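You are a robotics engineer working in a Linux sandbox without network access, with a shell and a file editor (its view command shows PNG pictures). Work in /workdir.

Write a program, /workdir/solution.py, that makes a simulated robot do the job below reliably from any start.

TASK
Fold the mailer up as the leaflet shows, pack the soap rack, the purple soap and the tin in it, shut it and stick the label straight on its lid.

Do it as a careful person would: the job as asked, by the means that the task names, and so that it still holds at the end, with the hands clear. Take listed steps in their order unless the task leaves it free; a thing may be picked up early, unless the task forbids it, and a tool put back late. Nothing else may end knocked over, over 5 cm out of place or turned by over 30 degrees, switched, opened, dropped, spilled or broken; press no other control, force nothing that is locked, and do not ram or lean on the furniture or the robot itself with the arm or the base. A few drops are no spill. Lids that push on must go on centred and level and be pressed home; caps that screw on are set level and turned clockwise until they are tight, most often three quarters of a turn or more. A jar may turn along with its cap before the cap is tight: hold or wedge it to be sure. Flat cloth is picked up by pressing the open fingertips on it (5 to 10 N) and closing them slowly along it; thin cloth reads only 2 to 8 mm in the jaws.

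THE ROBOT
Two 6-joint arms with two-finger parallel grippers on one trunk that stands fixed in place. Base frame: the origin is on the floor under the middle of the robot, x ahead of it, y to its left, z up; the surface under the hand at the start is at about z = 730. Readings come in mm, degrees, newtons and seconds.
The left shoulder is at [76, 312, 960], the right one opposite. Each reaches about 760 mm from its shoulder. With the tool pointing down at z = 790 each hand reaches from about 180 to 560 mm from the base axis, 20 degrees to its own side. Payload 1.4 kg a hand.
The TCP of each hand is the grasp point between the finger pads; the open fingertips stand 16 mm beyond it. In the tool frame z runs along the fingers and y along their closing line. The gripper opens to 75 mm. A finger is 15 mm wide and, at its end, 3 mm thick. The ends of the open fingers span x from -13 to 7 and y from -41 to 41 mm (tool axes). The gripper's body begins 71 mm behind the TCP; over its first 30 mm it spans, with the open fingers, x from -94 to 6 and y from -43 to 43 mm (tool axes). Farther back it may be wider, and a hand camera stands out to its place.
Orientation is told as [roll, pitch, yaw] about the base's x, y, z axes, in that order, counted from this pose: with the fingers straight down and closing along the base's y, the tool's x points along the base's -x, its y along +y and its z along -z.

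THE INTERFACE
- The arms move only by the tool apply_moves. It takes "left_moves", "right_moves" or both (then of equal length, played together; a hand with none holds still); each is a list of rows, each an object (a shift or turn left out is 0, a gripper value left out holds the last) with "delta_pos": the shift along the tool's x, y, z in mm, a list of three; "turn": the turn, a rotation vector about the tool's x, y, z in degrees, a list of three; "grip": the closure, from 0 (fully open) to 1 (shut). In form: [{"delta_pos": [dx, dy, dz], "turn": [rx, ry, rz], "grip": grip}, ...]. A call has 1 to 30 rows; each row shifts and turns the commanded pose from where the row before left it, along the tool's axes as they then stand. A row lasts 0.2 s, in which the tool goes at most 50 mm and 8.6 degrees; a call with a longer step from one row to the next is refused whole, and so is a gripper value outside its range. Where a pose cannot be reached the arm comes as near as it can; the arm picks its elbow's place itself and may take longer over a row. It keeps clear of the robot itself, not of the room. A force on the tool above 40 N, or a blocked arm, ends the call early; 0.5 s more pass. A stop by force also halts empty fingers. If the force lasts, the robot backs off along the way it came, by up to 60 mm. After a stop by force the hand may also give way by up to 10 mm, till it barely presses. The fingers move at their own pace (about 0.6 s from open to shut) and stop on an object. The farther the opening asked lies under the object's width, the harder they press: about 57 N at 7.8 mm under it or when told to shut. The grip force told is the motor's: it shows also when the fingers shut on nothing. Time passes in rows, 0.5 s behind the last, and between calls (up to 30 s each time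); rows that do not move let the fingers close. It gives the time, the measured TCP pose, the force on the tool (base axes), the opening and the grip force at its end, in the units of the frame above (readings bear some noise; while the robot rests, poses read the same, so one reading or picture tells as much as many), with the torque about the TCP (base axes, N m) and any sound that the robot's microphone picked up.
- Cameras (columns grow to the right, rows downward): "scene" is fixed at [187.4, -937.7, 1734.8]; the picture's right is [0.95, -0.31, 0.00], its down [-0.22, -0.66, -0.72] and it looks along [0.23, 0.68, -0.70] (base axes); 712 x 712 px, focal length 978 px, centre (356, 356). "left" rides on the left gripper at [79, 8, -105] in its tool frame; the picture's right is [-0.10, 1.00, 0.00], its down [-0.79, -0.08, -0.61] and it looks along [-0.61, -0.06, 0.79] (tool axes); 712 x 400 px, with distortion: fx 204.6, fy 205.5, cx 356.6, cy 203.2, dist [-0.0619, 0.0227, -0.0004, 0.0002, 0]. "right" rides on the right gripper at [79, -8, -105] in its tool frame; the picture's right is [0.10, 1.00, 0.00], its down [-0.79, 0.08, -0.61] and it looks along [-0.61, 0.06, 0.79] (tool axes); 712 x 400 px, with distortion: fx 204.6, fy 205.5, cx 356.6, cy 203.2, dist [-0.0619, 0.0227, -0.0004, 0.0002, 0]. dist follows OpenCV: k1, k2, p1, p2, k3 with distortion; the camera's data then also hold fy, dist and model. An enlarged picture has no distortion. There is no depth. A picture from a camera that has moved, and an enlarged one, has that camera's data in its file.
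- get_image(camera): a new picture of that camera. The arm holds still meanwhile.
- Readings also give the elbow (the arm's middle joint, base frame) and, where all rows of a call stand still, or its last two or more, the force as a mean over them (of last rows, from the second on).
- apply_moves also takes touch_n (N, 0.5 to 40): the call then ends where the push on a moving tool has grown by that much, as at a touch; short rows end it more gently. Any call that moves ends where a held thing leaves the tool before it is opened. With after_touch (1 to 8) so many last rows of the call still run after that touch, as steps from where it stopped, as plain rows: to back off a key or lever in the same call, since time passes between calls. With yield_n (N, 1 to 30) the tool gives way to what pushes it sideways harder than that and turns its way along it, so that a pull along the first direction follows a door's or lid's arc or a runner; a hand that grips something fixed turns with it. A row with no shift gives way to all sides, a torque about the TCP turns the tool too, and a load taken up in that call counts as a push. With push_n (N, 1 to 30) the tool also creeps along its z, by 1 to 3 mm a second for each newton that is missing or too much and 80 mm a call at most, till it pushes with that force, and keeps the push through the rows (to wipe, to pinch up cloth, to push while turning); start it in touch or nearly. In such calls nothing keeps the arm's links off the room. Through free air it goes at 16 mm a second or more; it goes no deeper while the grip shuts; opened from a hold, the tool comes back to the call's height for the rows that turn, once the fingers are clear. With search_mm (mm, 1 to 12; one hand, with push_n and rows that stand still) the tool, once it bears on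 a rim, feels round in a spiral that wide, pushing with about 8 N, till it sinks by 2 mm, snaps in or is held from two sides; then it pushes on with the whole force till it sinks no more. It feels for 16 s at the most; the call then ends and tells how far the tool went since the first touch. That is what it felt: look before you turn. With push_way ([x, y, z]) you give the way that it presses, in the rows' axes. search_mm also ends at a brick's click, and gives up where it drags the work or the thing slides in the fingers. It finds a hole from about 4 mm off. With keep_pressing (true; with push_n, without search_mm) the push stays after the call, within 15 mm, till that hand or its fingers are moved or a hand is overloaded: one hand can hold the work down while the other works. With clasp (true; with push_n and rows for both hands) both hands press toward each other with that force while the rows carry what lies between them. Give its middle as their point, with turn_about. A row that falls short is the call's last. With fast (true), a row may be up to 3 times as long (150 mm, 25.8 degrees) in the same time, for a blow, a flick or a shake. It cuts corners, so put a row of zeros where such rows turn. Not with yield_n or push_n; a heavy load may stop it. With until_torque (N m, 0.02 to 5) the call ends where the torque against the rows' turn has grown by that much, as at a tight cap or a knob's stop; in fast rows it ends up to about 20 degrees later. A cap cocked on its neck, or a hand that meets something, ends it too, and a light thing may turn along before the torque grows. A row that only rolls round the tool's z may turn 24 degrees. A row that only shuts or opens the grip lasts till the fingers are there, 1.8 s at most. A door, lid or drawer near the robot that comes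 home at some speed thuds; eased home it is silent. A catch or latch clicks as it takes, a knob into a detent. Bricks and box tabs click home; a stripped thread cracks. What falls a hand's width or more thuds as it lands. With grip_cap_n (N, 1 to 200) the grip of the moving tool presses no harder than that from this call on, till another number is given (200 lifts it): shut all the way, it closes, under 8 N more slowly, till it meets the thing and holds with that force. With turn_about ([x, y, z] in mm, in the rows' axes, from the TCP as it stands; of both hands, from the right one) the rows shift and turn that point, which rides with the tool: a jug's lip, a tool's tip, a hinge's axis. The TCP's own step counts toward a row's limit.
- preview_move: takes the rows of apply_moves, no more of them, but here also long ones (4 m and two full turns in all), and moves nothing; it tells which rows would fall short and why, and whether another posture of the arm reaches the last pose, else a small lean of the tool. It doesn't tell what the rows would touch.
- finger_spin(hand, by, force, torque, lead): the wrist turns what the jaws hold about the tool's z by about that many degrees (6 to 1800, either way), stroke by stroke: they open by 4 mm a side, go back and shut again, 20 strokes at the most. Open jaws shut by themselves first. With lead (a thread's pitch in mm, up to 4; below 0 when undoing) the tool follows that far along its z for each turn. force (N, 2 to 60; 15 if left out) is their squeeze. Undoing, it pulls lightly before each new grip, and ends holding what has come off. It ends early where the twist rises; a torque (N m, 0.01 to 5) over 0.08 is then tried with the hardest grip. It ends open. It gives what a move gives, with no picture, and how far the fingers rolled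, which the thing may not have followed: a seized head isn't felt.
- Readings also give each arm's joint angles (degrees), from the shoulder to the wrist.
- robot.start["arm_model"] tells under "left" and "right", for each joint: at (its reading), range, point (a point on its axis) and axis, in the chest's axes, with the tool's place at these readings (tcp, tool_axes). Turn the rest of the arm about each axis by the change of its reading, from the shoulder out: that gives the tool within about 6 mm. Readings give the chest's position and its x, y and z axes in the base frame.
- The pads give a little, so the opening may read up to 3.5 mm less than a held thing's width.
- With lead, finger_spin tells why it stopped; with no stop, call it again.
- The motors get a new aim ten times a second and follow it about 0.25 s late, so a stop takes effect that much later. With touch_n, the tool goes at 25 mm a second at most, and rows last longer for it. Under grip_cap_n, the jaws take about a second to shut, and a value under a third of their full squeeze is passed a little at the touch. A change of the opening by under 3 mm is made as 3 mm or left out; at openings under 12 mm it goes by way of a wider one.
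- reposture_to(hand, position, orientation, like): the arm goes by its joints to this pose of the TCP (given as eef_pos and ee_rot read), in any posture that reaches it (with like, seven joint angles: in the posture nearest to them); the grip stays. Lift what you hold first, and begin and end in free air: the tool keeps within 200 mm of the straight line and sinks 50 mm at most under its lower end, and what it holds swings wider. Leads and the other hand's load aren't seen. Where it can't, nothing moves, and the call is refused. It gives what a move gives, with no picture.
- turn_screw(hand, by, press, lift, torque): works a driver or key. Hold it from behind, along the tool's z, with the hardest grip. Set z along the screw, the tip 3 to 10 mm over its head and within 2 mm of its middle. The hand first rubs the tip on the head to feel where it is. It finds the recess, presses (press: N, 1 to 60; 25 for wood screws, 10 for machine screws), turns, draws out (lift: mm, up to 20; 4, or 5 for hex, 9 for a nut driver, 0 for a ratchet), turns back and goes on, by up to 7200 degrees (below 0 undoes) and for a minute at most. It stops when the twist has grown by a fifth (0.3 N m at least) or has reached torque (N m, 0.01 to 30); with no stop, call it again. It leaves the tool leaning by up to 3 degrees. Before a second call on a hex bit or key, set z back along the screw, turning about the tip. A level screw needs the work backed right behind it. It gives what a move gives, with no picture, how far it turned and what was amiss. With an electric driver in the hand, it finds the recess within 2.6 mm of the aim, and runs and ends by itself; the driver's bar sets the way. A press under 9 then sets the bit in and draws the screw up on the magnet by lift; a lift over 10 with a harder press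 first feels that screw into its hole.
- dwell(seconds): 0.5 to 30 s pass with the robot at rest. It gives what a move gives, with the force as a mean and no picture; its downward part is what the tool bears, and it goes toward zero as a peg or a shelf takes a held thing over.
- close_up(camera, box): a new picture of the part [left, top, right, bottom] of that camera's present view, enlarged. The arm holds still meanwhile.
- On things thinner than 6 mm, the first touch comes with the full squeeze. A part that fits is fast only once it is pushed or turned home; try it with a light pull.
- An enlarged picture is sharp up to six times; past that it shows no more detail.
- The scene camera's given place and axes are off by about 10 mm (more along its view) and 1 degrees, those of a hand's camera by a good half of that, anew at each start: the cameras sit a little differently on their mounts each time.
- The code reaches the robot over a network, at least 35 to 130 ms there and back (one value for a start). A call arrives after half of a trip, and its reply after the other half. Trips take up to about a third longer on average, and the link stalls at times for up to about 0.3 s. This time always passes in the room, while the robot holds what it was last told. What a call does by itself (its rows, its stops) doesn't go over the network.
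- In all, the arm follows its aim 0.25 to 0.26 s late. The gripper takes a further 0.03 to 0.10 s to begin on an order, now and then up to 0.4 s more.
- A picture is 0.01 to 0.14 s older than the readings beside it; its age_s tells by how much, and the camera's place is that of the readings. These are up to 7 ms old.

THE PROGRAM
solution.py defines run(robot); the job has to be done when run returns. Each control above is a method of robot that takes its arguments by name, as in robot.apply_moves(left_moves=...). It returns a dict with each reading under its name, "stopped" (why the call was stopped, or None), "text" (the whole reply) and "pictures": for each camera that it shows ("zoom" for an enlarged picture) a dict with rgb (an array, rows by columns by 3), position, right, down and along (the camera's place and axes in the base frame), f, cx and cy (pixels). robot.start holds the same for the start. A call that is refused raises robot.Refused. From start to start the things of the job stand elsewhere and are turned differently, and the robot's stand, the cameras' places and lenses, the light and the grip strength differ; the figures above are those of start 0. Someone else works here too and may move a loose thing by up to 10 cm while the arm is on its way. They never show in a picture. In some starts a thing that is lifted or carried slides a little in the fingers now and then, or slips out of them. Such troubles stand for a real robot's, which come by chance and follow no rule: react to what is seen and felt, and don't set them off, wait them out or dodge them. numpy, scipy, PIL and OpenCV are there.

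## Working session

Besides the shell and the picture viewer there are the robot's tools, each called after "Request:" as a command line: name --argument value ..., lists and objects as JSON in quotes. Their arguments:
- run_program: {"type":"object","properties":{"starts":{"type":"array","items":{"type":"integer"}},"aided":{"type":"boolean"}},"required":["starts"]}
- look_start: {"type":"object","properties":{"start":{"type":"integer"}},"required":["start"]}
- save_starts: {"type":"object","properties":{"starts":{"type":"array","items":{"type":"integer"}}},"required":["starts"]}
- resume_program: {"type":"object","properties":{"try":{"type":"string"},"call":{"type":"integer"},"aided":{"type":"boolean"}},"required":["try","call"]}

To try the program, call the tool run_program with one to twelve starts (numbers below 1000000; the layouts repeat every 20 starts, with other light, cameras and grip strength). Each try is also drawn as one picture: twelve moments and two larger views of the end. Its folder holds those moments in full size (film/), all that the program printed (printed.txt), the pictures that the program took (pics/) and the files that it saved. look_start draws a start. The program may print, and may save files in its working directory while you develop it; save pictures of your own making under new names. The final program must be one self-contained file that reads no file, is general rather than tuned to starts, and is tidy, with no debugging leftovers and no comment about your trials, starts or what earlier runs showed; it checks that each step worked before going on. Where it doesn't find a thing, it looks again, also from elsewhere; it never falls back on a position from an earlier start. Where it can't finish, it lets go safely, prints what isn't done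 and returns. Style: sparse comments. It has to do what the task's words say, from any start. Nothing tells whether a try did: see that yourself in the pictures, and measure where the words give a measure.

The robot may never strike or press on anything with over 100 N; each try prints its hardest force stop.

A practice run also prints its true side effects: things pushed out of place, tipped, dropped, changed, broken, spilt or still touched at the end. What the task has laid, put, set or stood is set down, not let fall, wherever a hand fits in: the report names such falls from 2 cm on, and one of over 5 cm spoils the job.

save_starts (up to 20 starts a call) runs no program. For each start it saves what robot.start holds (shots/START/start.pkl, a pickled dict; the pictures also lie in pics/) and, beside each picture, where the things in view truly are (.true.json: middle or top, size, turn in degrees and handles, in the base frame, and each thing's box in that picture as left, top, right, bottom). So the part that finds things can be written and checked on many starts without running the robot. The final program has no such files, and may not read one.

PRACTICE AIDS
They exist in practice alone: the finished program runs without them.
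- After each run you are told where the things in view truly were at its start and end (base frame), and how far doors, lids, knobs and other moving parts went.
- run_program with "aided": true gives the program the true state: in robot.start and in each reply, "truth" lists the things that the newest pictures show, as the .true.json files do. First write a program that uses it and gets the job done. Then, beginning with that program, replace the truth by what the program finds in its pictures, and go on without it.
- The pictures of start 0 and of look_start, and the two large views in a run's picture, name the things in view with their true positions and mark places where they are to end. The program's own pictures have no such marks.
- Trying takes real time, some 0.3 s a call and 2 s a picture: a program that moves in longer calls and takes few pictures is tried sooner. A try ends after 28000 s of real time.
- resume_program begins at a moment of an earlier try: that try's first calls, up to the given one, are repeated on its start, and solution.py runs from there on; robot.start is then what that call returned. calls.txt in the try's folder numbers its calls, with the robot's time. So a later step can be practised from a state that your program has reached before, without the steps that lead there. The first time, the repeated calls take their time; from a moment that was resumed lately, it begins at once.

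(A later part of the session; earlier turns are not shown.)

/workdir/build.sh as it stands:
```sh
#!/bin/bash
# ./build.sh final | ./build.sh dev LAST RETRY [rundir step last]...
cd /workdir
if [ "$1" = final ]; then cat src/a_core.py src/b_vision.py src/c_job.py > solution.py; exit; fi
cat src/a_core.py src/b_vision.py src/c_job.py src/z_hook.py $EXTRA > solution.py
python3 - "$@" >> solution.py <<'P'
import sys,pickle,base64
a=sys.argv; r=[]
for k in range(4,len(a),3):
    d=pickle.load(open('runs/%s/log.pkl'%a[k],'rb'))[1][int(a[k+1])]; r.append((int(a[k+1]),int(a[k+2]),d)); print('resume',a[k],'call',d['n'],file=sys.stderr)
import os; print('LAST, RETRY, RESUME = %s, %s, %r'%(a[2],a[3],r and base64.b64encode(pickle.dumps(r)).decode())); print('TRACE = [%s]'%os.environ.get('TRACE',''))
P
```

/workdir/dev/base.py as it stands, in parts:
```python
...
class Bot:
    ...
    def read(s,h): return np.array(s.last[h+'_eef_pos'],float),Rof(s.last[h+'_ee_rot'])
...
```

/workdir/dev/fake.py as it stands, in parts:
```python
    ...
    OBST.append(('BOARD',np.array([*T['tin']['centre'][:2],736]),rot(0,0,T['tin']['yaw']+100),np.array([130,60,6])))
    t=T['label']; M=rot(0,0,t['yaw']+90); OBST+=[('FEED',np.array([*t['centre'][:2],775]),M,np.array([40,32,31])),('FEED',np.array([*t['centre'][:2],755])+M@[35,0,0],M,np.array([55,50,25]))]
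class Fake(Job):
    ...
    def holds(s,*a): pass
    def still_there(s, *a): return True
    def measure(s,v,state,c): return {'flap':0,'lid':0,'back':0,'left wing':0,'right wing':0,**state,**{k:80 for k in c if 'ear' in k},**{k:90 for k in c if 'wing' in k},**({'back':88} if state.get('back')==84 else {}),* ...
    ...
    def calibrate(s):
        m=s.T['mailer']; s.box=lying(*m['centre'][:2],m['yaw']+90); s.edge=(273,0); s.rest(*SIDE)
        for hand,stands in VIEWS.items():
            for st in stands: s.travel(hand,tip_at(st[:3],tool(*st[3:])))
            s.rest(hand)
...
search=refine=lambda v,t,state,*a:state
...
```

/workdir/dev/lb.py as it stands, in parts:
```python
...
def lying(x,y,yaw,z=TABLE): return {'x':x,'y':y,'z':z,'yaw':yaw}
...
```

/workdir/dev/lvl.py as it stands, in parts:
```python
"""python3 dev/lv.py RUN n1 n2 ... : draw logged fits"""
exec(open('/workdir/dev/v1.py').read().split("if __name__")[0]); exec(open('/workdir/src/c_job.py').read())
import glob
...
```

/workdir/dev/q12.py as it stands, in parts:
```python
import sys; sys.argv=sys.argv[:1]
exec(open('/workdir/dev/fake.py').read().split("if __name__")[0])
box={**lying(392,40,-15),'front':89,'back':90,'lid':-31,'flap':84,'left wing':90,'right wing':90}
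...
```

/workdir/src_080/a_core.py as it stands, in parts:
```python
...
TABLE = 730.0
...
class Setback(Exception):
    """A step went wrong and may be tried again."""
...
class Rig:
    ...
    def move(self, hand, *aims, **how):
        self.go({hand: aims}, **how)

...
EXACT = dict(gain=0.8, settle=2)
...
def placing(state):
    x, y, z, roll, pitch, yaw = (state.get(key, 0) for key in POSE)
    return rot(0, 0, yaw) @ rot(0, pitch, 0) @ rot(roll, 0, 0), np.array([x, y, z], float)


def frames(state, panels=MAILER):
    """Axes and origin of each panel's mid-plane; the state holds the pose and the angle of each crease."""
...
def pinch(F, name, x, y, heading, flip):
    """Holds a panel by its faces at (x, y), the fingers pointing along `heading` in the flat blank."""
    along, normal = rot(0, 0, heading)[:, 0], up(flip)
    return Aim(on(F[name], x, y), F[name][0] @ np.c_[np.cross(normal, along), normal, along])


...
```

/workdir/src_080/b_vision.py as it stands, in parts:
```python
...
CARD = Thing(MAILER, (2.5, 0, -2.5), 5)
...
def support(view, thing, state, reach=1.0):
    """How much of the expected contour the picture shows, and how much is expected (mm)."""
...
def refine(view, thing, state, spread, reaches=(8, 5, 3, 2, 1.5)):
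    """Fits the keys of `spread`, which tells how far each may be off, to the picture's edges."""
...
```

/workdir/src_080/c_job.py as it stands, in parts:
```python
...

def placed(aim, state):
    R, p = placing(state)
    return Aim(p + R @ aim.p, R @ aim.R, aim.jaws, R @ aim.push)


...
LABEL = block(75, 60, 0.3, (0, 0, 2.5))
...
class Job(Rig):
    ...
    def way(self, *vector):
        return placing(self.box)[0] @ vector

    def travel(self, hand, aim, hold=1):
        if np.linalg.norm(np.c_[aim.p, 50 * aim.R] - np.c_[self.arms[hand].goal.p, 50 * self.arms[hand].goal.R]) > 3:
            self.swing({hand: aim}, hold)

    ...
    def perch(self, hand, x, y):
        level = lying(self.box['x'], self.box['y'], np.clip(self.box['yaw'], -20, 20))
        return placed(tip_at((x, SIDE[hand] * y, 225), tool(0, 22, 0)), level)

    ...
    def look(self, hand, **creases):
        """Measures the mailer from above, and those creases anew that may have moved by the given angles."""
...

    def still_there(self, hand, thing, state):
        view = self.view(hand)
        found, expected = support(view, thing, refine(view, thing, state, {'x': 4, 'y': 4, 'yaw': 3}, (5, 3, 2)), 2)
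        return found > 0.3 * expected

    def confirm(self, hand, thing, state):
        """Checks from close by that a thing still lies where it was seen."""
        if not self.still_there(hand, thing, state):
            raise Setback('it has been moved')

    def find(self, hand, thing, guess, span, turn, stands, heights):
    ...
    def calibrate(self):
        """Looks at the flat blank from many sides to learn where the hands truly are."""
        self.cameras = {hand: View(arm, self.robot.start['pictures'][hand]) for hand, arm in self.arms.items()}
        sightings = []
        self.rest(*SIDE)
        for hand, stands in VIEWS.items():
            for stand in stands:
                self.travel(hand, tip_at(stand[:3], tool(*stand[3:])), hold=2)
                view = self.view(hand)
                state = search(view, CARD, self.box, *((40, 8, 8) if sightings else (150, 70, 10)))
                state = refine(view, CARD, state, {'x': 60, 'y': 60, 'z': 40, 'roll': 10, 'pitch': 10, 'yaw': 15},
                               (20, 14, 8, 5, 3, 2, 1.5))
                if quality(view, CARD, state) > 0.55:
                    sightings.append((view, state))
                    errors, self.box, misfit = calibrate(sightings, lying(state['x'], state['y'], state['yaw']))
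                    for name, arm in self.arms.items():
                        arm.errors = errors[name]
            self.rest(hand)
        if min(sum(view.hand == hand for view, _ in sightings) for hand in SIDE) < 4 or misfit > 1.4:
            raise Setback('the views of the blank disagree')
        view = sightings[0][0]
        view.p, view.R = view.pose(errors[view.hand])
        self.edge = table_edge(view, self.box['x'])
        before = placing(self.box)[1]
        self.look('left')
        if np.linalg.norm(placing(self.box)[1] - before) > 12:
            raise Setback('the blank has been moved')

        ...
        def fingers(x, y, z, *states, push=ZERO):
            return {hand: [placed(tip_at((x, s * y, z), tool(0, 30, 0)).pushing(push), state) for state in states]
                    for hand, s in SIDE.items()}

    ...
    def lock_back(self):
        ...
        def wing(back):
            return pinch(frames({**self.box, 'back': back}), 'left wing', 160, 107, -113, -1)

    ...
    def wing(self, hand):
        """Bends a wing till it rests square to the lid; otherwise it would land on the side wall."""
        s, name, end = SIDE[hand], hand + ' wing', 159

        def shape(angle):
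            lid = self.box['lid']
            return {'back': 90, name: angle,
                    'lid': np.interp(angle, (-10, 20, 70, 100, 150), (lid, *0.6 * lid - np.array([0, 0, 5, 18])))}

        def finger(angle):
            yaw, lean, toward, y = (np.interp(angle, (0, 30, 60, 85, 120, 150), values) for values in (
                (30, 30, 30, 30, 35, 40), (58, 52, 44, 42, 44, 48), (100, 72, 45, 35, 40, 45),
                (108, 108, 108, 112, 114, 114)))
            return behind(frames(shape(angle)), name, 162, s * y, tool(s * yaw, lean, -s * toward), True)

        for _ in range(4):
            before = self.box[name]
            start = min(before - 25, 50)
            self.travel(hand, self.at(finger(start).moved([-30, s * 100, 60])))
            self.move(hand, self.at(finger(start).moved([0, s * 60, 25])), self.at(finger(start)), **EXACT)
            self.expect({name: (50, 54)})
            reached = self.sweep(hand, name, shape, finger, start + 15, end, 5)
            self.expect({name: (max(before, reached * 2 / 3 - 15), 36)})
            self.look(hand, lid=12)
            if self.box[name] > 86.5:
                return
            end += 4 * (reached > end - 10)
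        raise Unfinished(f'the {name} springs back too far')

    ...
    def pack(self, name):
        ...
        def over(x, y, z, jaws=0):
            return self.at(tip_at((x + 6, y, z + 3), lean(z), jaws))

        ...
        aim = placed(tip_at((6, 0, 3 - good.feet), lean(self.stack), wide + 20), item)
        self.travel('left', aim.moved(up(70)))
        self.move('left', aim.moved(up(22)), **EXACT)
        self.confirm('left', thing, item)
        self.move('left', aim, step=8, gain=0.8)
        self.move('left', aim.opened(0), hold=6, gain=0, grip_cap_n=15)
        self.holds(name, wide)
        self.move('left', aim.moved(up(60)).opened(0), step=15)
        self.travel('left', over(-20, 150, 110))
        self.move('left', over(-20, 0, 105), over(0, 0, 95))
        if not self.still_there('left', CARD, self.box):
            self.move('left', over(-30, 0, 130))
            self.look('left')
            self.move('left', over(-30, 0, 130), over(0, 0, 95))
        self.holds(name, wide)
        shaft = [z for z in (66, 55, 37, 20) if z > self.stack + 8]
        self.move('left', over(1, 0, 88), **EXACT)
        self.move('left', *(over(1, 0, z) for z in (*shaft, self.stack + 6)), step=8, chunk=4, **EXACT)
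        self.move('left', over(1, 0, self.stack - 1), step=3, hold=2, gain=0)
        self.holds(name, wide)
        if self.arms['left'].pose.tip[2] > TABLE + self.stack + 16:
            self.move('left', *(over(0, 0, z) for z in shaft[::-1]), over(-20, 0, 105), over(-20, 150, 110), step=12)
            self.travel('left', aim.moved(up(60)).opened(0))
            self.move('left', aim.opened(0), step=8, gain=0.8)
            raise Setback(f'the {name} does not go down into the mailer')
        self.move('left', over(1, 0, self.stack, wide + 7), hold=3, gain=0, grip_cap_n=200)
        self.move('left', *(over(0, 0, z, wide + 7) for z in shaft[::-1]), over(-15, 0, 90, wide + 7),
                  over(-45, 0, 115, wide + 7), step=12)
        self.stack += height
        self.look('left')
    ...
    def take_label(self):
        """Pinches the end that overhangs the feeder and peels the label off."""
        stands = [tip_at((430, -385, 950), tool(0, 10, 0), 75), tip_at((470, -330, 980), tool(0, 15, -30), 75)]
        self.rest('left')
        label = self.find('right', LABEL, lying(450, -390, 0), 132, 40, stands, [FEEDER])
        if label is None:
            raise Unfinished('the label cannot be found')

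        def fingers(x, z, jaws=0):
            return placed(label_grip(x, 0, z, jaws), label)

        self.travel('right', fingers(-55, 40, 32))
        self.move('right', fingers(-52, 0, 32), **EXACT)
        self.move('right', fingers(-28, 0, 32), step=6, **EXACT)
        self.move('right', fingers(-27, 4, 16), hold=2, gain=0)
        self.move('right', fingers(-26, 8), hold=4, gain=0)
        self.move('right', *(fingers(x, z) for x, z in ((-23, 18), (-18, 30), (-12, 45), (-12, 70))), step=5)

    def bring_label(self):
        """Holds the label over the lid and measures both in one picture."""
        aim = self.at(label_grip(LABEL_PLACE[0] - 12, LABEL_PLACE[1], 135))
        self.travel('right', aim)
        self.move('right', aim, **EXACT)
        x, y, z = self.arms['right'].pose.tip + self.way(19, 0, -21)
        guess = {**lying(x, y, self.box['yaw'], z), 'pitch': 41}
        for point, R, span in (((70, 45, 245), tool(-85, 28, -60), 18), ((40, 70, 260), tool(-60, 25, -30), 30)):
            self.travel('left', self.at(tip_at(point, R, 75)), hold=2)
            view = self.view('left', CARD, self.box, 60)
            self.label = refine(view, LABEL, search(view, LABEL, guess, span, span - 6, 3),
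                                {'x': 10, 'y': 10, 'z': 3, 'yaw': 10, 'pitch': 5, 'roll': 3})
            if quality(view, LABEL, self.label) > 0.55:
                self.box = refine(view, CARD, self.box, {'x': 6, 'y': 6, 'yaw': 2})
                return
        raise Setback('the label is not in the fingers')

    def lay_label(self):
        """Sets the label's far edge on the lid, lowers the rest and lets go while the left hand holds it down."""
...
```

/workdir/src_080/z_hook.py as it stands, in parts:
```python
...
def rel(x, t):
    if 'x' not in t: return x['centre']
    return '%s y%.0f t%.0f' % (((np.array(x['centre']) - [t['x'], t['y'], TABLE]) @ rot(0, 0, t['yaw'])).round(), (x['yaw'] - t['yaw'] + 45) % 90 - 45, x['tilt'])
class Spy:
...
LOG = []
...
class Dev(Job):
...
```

View /workdir/v/m.png

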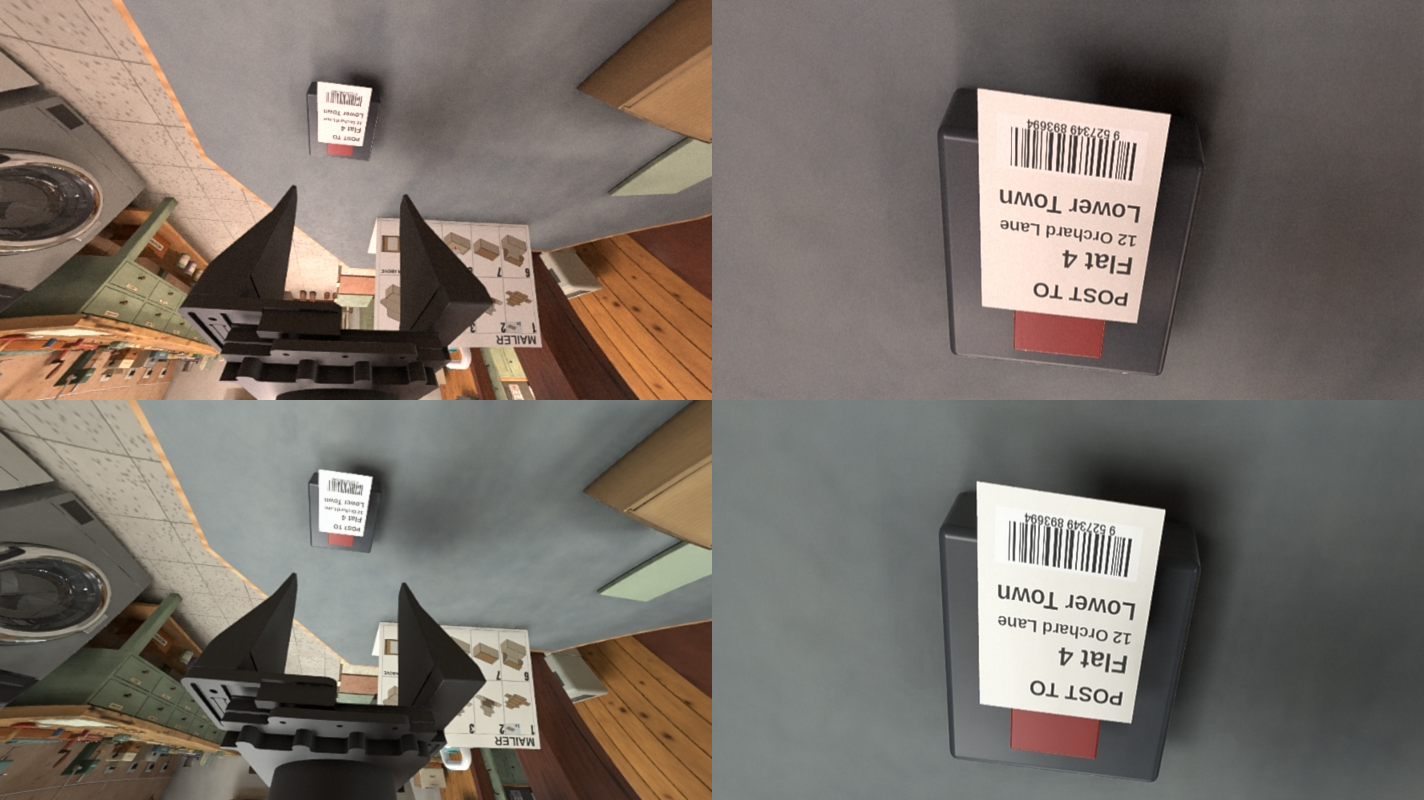

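```bash
cd /workdir && python3 - <<'E'
p='src/c_job.py'; s=open(p).read()
def rep(a,b,n=1):
    global s
    assert s.count(a)==n,(a,s.count(a)); s=s.replace(a,b)
rep("""            return pinch(frames({**self.box, 'back': back}), 'left wing', 160, 107, -113, -1)""",
    """            return pinch(frames({**self.box, 'back': back, 'left wing': 2}), 'left wing', 160, 107, -113, -1)""")
rep('''    def still_there(self, hand, thing, state):
        view = self.view(hand)
        found, expected = support(view, thing, refine(view, thing, state, {'x': 4, 'y': 4, 'yaw': 3}, (5, 3, 2)), 2)
        return found > 0.3 * expected

    def confirm(self, hand, thing, state):
        """Checks from close by that a thing still lies where it was seen."""
        if not self.still_there(hand, thing, state):
            raise Setback('it has been moved')
''','''    def glance(self, hand, thing, state):
        """A thing's place as seen from where the hand is; None if it no longer lies about where it lay."""
        view = self.view(hand)
        seen = refine(view, thing, search(view, thing, state, 30, 6, 3), {'x': 10, 'y': 10, 'yaw': 4}, (5, 3, 2))
        found, expected = support(view, thing, seen, 2)
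        return seen if found > 0.3 * expected and apart(seen, state) < 15 else None

    def confirm(self, hand, thing, state):
        seen = self.glance(hand, thing, state)
        if seen is None:
            raise Setback('the thing to be taken has been moved')
        return seen
''')
rep('''def placed(aim, state):''','''def apart(a, b):
    return np.hypot(a['x'] - b['x'], a['y'] - b['y'])


def placed(aim, state):''')
rep('''        before = placing(self.box)[1]
        self.look('left')
        if np.linalg.norm(placing(self.box)[1] - before) > 12:''','''        before = self.box
        self.look('left')
        if apart(self.box, before) > 12:''')
rep('''        self.travel('left', over(-20, 150, 110))
        self.move('left', over(-20, 0, 105), over(0, 0, 95))
        if not self.still_there('left', CARD, self.box):
            self.move('left', over(-30, 0, 130))
            self.look('left')
            self.move('left', over(-30, 0, 130), over(0, 0, 95))
''','''        self.travel('left', over(-40, 150, 112))
        self.move('left', over(-40, 0, 108), over(0, 0, 95), hold=2)
        seen = self.glance('left', CARD, self.box)
        if seen:
            self.box = seen
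        else:
            self.move('left', over(-40, 0, 130))
            self.look('left')
            self.move('left', over(-40, 0, 130), over(0, 0, 95))
''')
rep("over(-20, 0, 105), over(-20, 150, 110), step=12)","over(-40, 0, 108), over(-40, 150, 112), step=12)")
rep('''        self.travel('right', fingers(-55, 40, 32))
        self.move('right', fingers(-52, 0, 32), **EXACT)
        self.move('right', fingers(-28, 0, 32), step=6, **EXACT)
        self.move('right', fingers(-27, 4, 16), hold=2, gain=0)
        self.move('right', fingers(-26, 8), hold=4, gain=0)
        self.move('right', *(fingers(x, z) for x, z in ((-23, 18), (-18, 30), (-12, 45), (-12, 70))), step=5)
''','''        self.travel('right', fingers(-55, 40, 32), hold=2)
        label = self.confirm('right', LABEL, label)
        self.move('right', fingers(-50, -2, 32), step=12)
        self.move('right', fingers(-20, -2, 32), step=6)
        self.move('right', fingers(-20, 15, 32), step=4, hold=2)
        self.move('right', fingers(-20, 15), hold=4)
        self.move('right', *(fingers(x, z) for x, z in ((-16, 30), (-12, 45), (-12, 70))), step=5)
''')
rep("self.way(19, 0, -21)","self.way(19, 0, -17)")
rep("{'x': 10, 'y': 10, 'z': 3, 'yaw': 10, 'pitch': 5, 'roll': 3}","{'x': 15, 'y': 15, 'z': 20, 'yaw': 10, 'pitch': 8, 'roll': 3}")
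open(p,'w').write(s)
p='dev/fake.py'; s=open(p).read()
rep("def still_there(s, *a): return True","def glance(s, h, t, state): return state")
rep("np.array([*t['centre'][:2],775]),M,np.array([40,32,31])),('FEED',np.array([*t['centre'][:2],755])+M@[35,0,0],M,np.array([55,50,25]))","np.array([*t['centre'][:2],805]),M,np.array([38,30,1])),('FEED',np.array([*t['centre'][:2],767.5])+M@[37,0,0],M,np.array([50,50,37.5]))")
open(p,'w').write(s)
E
python3 dev/fake.py 1 '[9,23,24,25,28,29,30]' 1 7 9 | cut -c1-170
```

```text
1 pack:561 l  n2 m26 b336 z34,103 g532 {} {'BOARD': 6}
1 pack:563 l  n3 m31 b336 z12,81 g533 {} {'BOARD': 0}
1 pack:564 l  n1 m33 b351 z12,81 g533 {} {'BOARD': 0}
1 pack:566 l  n4 m23 b351 z27,96 g533 {} {'BOARD': 0}
1 pack:561 l  n2 m46 b168 z34,98 g486 {} {'BOARD': 5}
1 pack:563 l  n3 m46 b168 z12,76 g495 {} {'BOARD': 0}
1 pack:564 l  n1 m46 b181 z12,76 g506 {} {'BOARD': 0}
1 pack:566 l  n4 m46 b181 z27,91 g489 {} {'BOARD': 0}
1 pack:561 l  n2 m53 b156 z33,86 g501 {} {'BOARD': 5}
1 pack:563 l  n3 m52 b156 z11,64 g503 {} {'BOARD': 0}
1 pack:564 l  n1 m52 b156 z11,64 g504 {} {'BOARD': 0}
1 pack:566 l  n4 m52 b156 z26,79 g501 {} {'BOARD': 0}
1 take_label:654 r J n13 m10 b85 z95,152 g534 {} {'FEED': 19}
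1 take_label:656 r  n4 m10 b49 z59,110 g534 {} {'FEED': 2}
1 take_label:657 r  n5 m11 b52 z59,110 g534 {} {'FEED': 0}
1 take_label:658 r  n5 m17 b70 z62,114 g534 {} {'FEED': 0}
1 take_label:659 r  n1 m17 b80 z88,127 g534 {} {'FEED': 13}
1 take_label:660 r  n13 m17 b83 z92,131 g534 {} {'FEED': 16}
1 time 693.0
7 pack:561 l  n2 m22 b308 z34,103 g508 {} {'BOARD': 5}
7 pack:563 l  n3 m22 b308 z12,81 g517 {} {'BOARD': 0}
7 pack:564 l  n1 m22 b326 z12,81 g526 {} {'BOARD': 0}
7 pack:566 l  n4 m20 b326 z27,96 g508 {} {'BOARD': 0}
7 pack:561 l  n2 m27 b145 z34,98 g507 {} {'BOARD': 5}
7 pack:563 l  n3 m27 b145 z12,76 g517 {} {'BOARD': 0}
7 pack:564 l  n1 m27 b160 z12,76 g521 {} {'BOARD': 0}
7 pack:566 l  n4 m27 b160 z27,91 g503 {} {'BOARD': 0}
7 pack:561 l  n2 m46 b130 z33,86 g495 {} {'BOARD': 5}
7 pack:563 l  n3 m46 b130 z11,64 g496 {} {'BOARD': 0}
7 pack:564 l  n1 m46 b130 z11,64 g498 {} {'BOARD': 0}
7 pack:566 l  n4 m46 b130 z26,79 g494 {} {'BOARD': 0}
7 take_label:654 r J n13 m9 b82 z94,152 g535 {} {'FEED': 18}
7 take_label:656 r  n4 m9 b46 z59,110 g535 {} {'FEED': 3}
7 take_label:657 r  n5 m11 b49 z59,110 g535 {} {'FEED': 0}
7 take_label:658 r  n5 m16 b66 z62,114 g535 {} {'FEED': 0}
7 take_label:659 r  n1 m16 b77 z88,127 g535 {} {'FEED': 13}
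7 take_label:660 r  n13 m16 b81 z92,131 g535 {} {'FEED': 16}
7 time 694.8000000000001
9 pack:561 l  n2 m34 b302 z34,103 g527 {} {'BOARD': 5}
9 pack:563 l  n3 m35 b302 z12,81 g533 {} {'BOARD': 0}
9 pack:564 l  n1 m35 b318 z12,81 g533 {} {'BOARD': 0}
9 pack:566 l  n4 m32 b318 z27,96 g533 {} {'BOARD': 0}
9 pack:561 l  n2 m43 b135 z34,98 g485 {} {'BOARD': 5}
9 pack:563 l  n3 m42 b135 z12,76 g495 {} {'BOARD': 0}
9 pack:564 l  n1 m42 b147 z12,76 g506 {} {'BOARD': 0}
9 pack:566 l  n4 m43 b147 z27,91 g489 {} {'BOARD': 0}
9 pack:561 l  n2 m44 b124 z33,86 g503 {} {'BOARD': 5}
9 pack:563 l  n3 m44 b124 z11,64 g504 {} {'BOARD': 0}
9 pack:564 l  n1 m44 b124 z11,64 g506 {} {'BOARD': 0}
9 pack:566 l  n4 m44 b124 z26,79 g502 {} {'BOARD': 0}
9 take_label:654 r J n13 m10 b85 z95,152 g534 {} {'FEED': 19}
9 take_label:656 r  n4 m10 b49 z59,110 g534 {} {'FEED': 2}
9 take_label:657 r  n5 m11 b52 z59,110 g534 {} {'FEED': 0}
9 take_label:658 r  n5 m17 b70 z62,114 g534 {} {'FEED': 0}
9 take_label:659 r  n1 m17 b80 z88,127 g534 {} {'FEED': 13}
9 take_label:660 r  n13 m17 b83 z92,131 g534 {} {'FEED': 16}
9 time 692.2
```

```bash
cd /workdir && cat > dev/x2.py <<'E'


def run(robot):
    J = Dev(Spy(robot, 0)); J.robot.J = J; J.step = ''; J.robot.i = 0
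    J.calibrate()
    blank = dict(J.box)
    J.step = 'taking the label'; J.robot.i = 28
    J.take_label()
    box = {**lying(max(blank['x'], 400), blank['y'] + 60, -15, TABLE - 69), 'front': 0}
    J.box = dict(box); J.robot.i = 29
    try:
        J.bring_label()
        J.box = dict(box); J.robot.i = 30
        J.lay_label()
        J.robot.i = 31; J.travel('left', J.perch('left', -30, 90)); J.view('left')
        l = J.robot.T['label']; print('END', rel(l, box))
    except Setback as e: print('!!', e)
    pickle.dump((LOG, {}), open('log.pkl', 'wb'))
E
EXTRA=dev/x2.py ./build.sh dev 99 1; cat > dev/f2.py <<'E'
import sys; sys.argv=['x']; __name__='f'; exec(open('/workdir/dev/fake.py').read())
for n in (0,3,9,13):
    J=Fake(n,0); J.verbose=1; o=sys.stdout; sys.stdout=open('/dev/null','w'); J.calibrate(); b=J.box; J.take_label(); sys.stdout=o
    J.box=lying(max(b['x'],400),b['y']+60,-15,TABLE-69); J.bring_label(); J.lay_label()
E
python3 dev/f2.py | cut -c1-120 | head -40
```

```text
13 bring_label:670 l J n14 m0 b175 z164,246 g69 {} {}
13 lay_label:690 l J n4 m1 b305 z58,104 g71 {} {}
```

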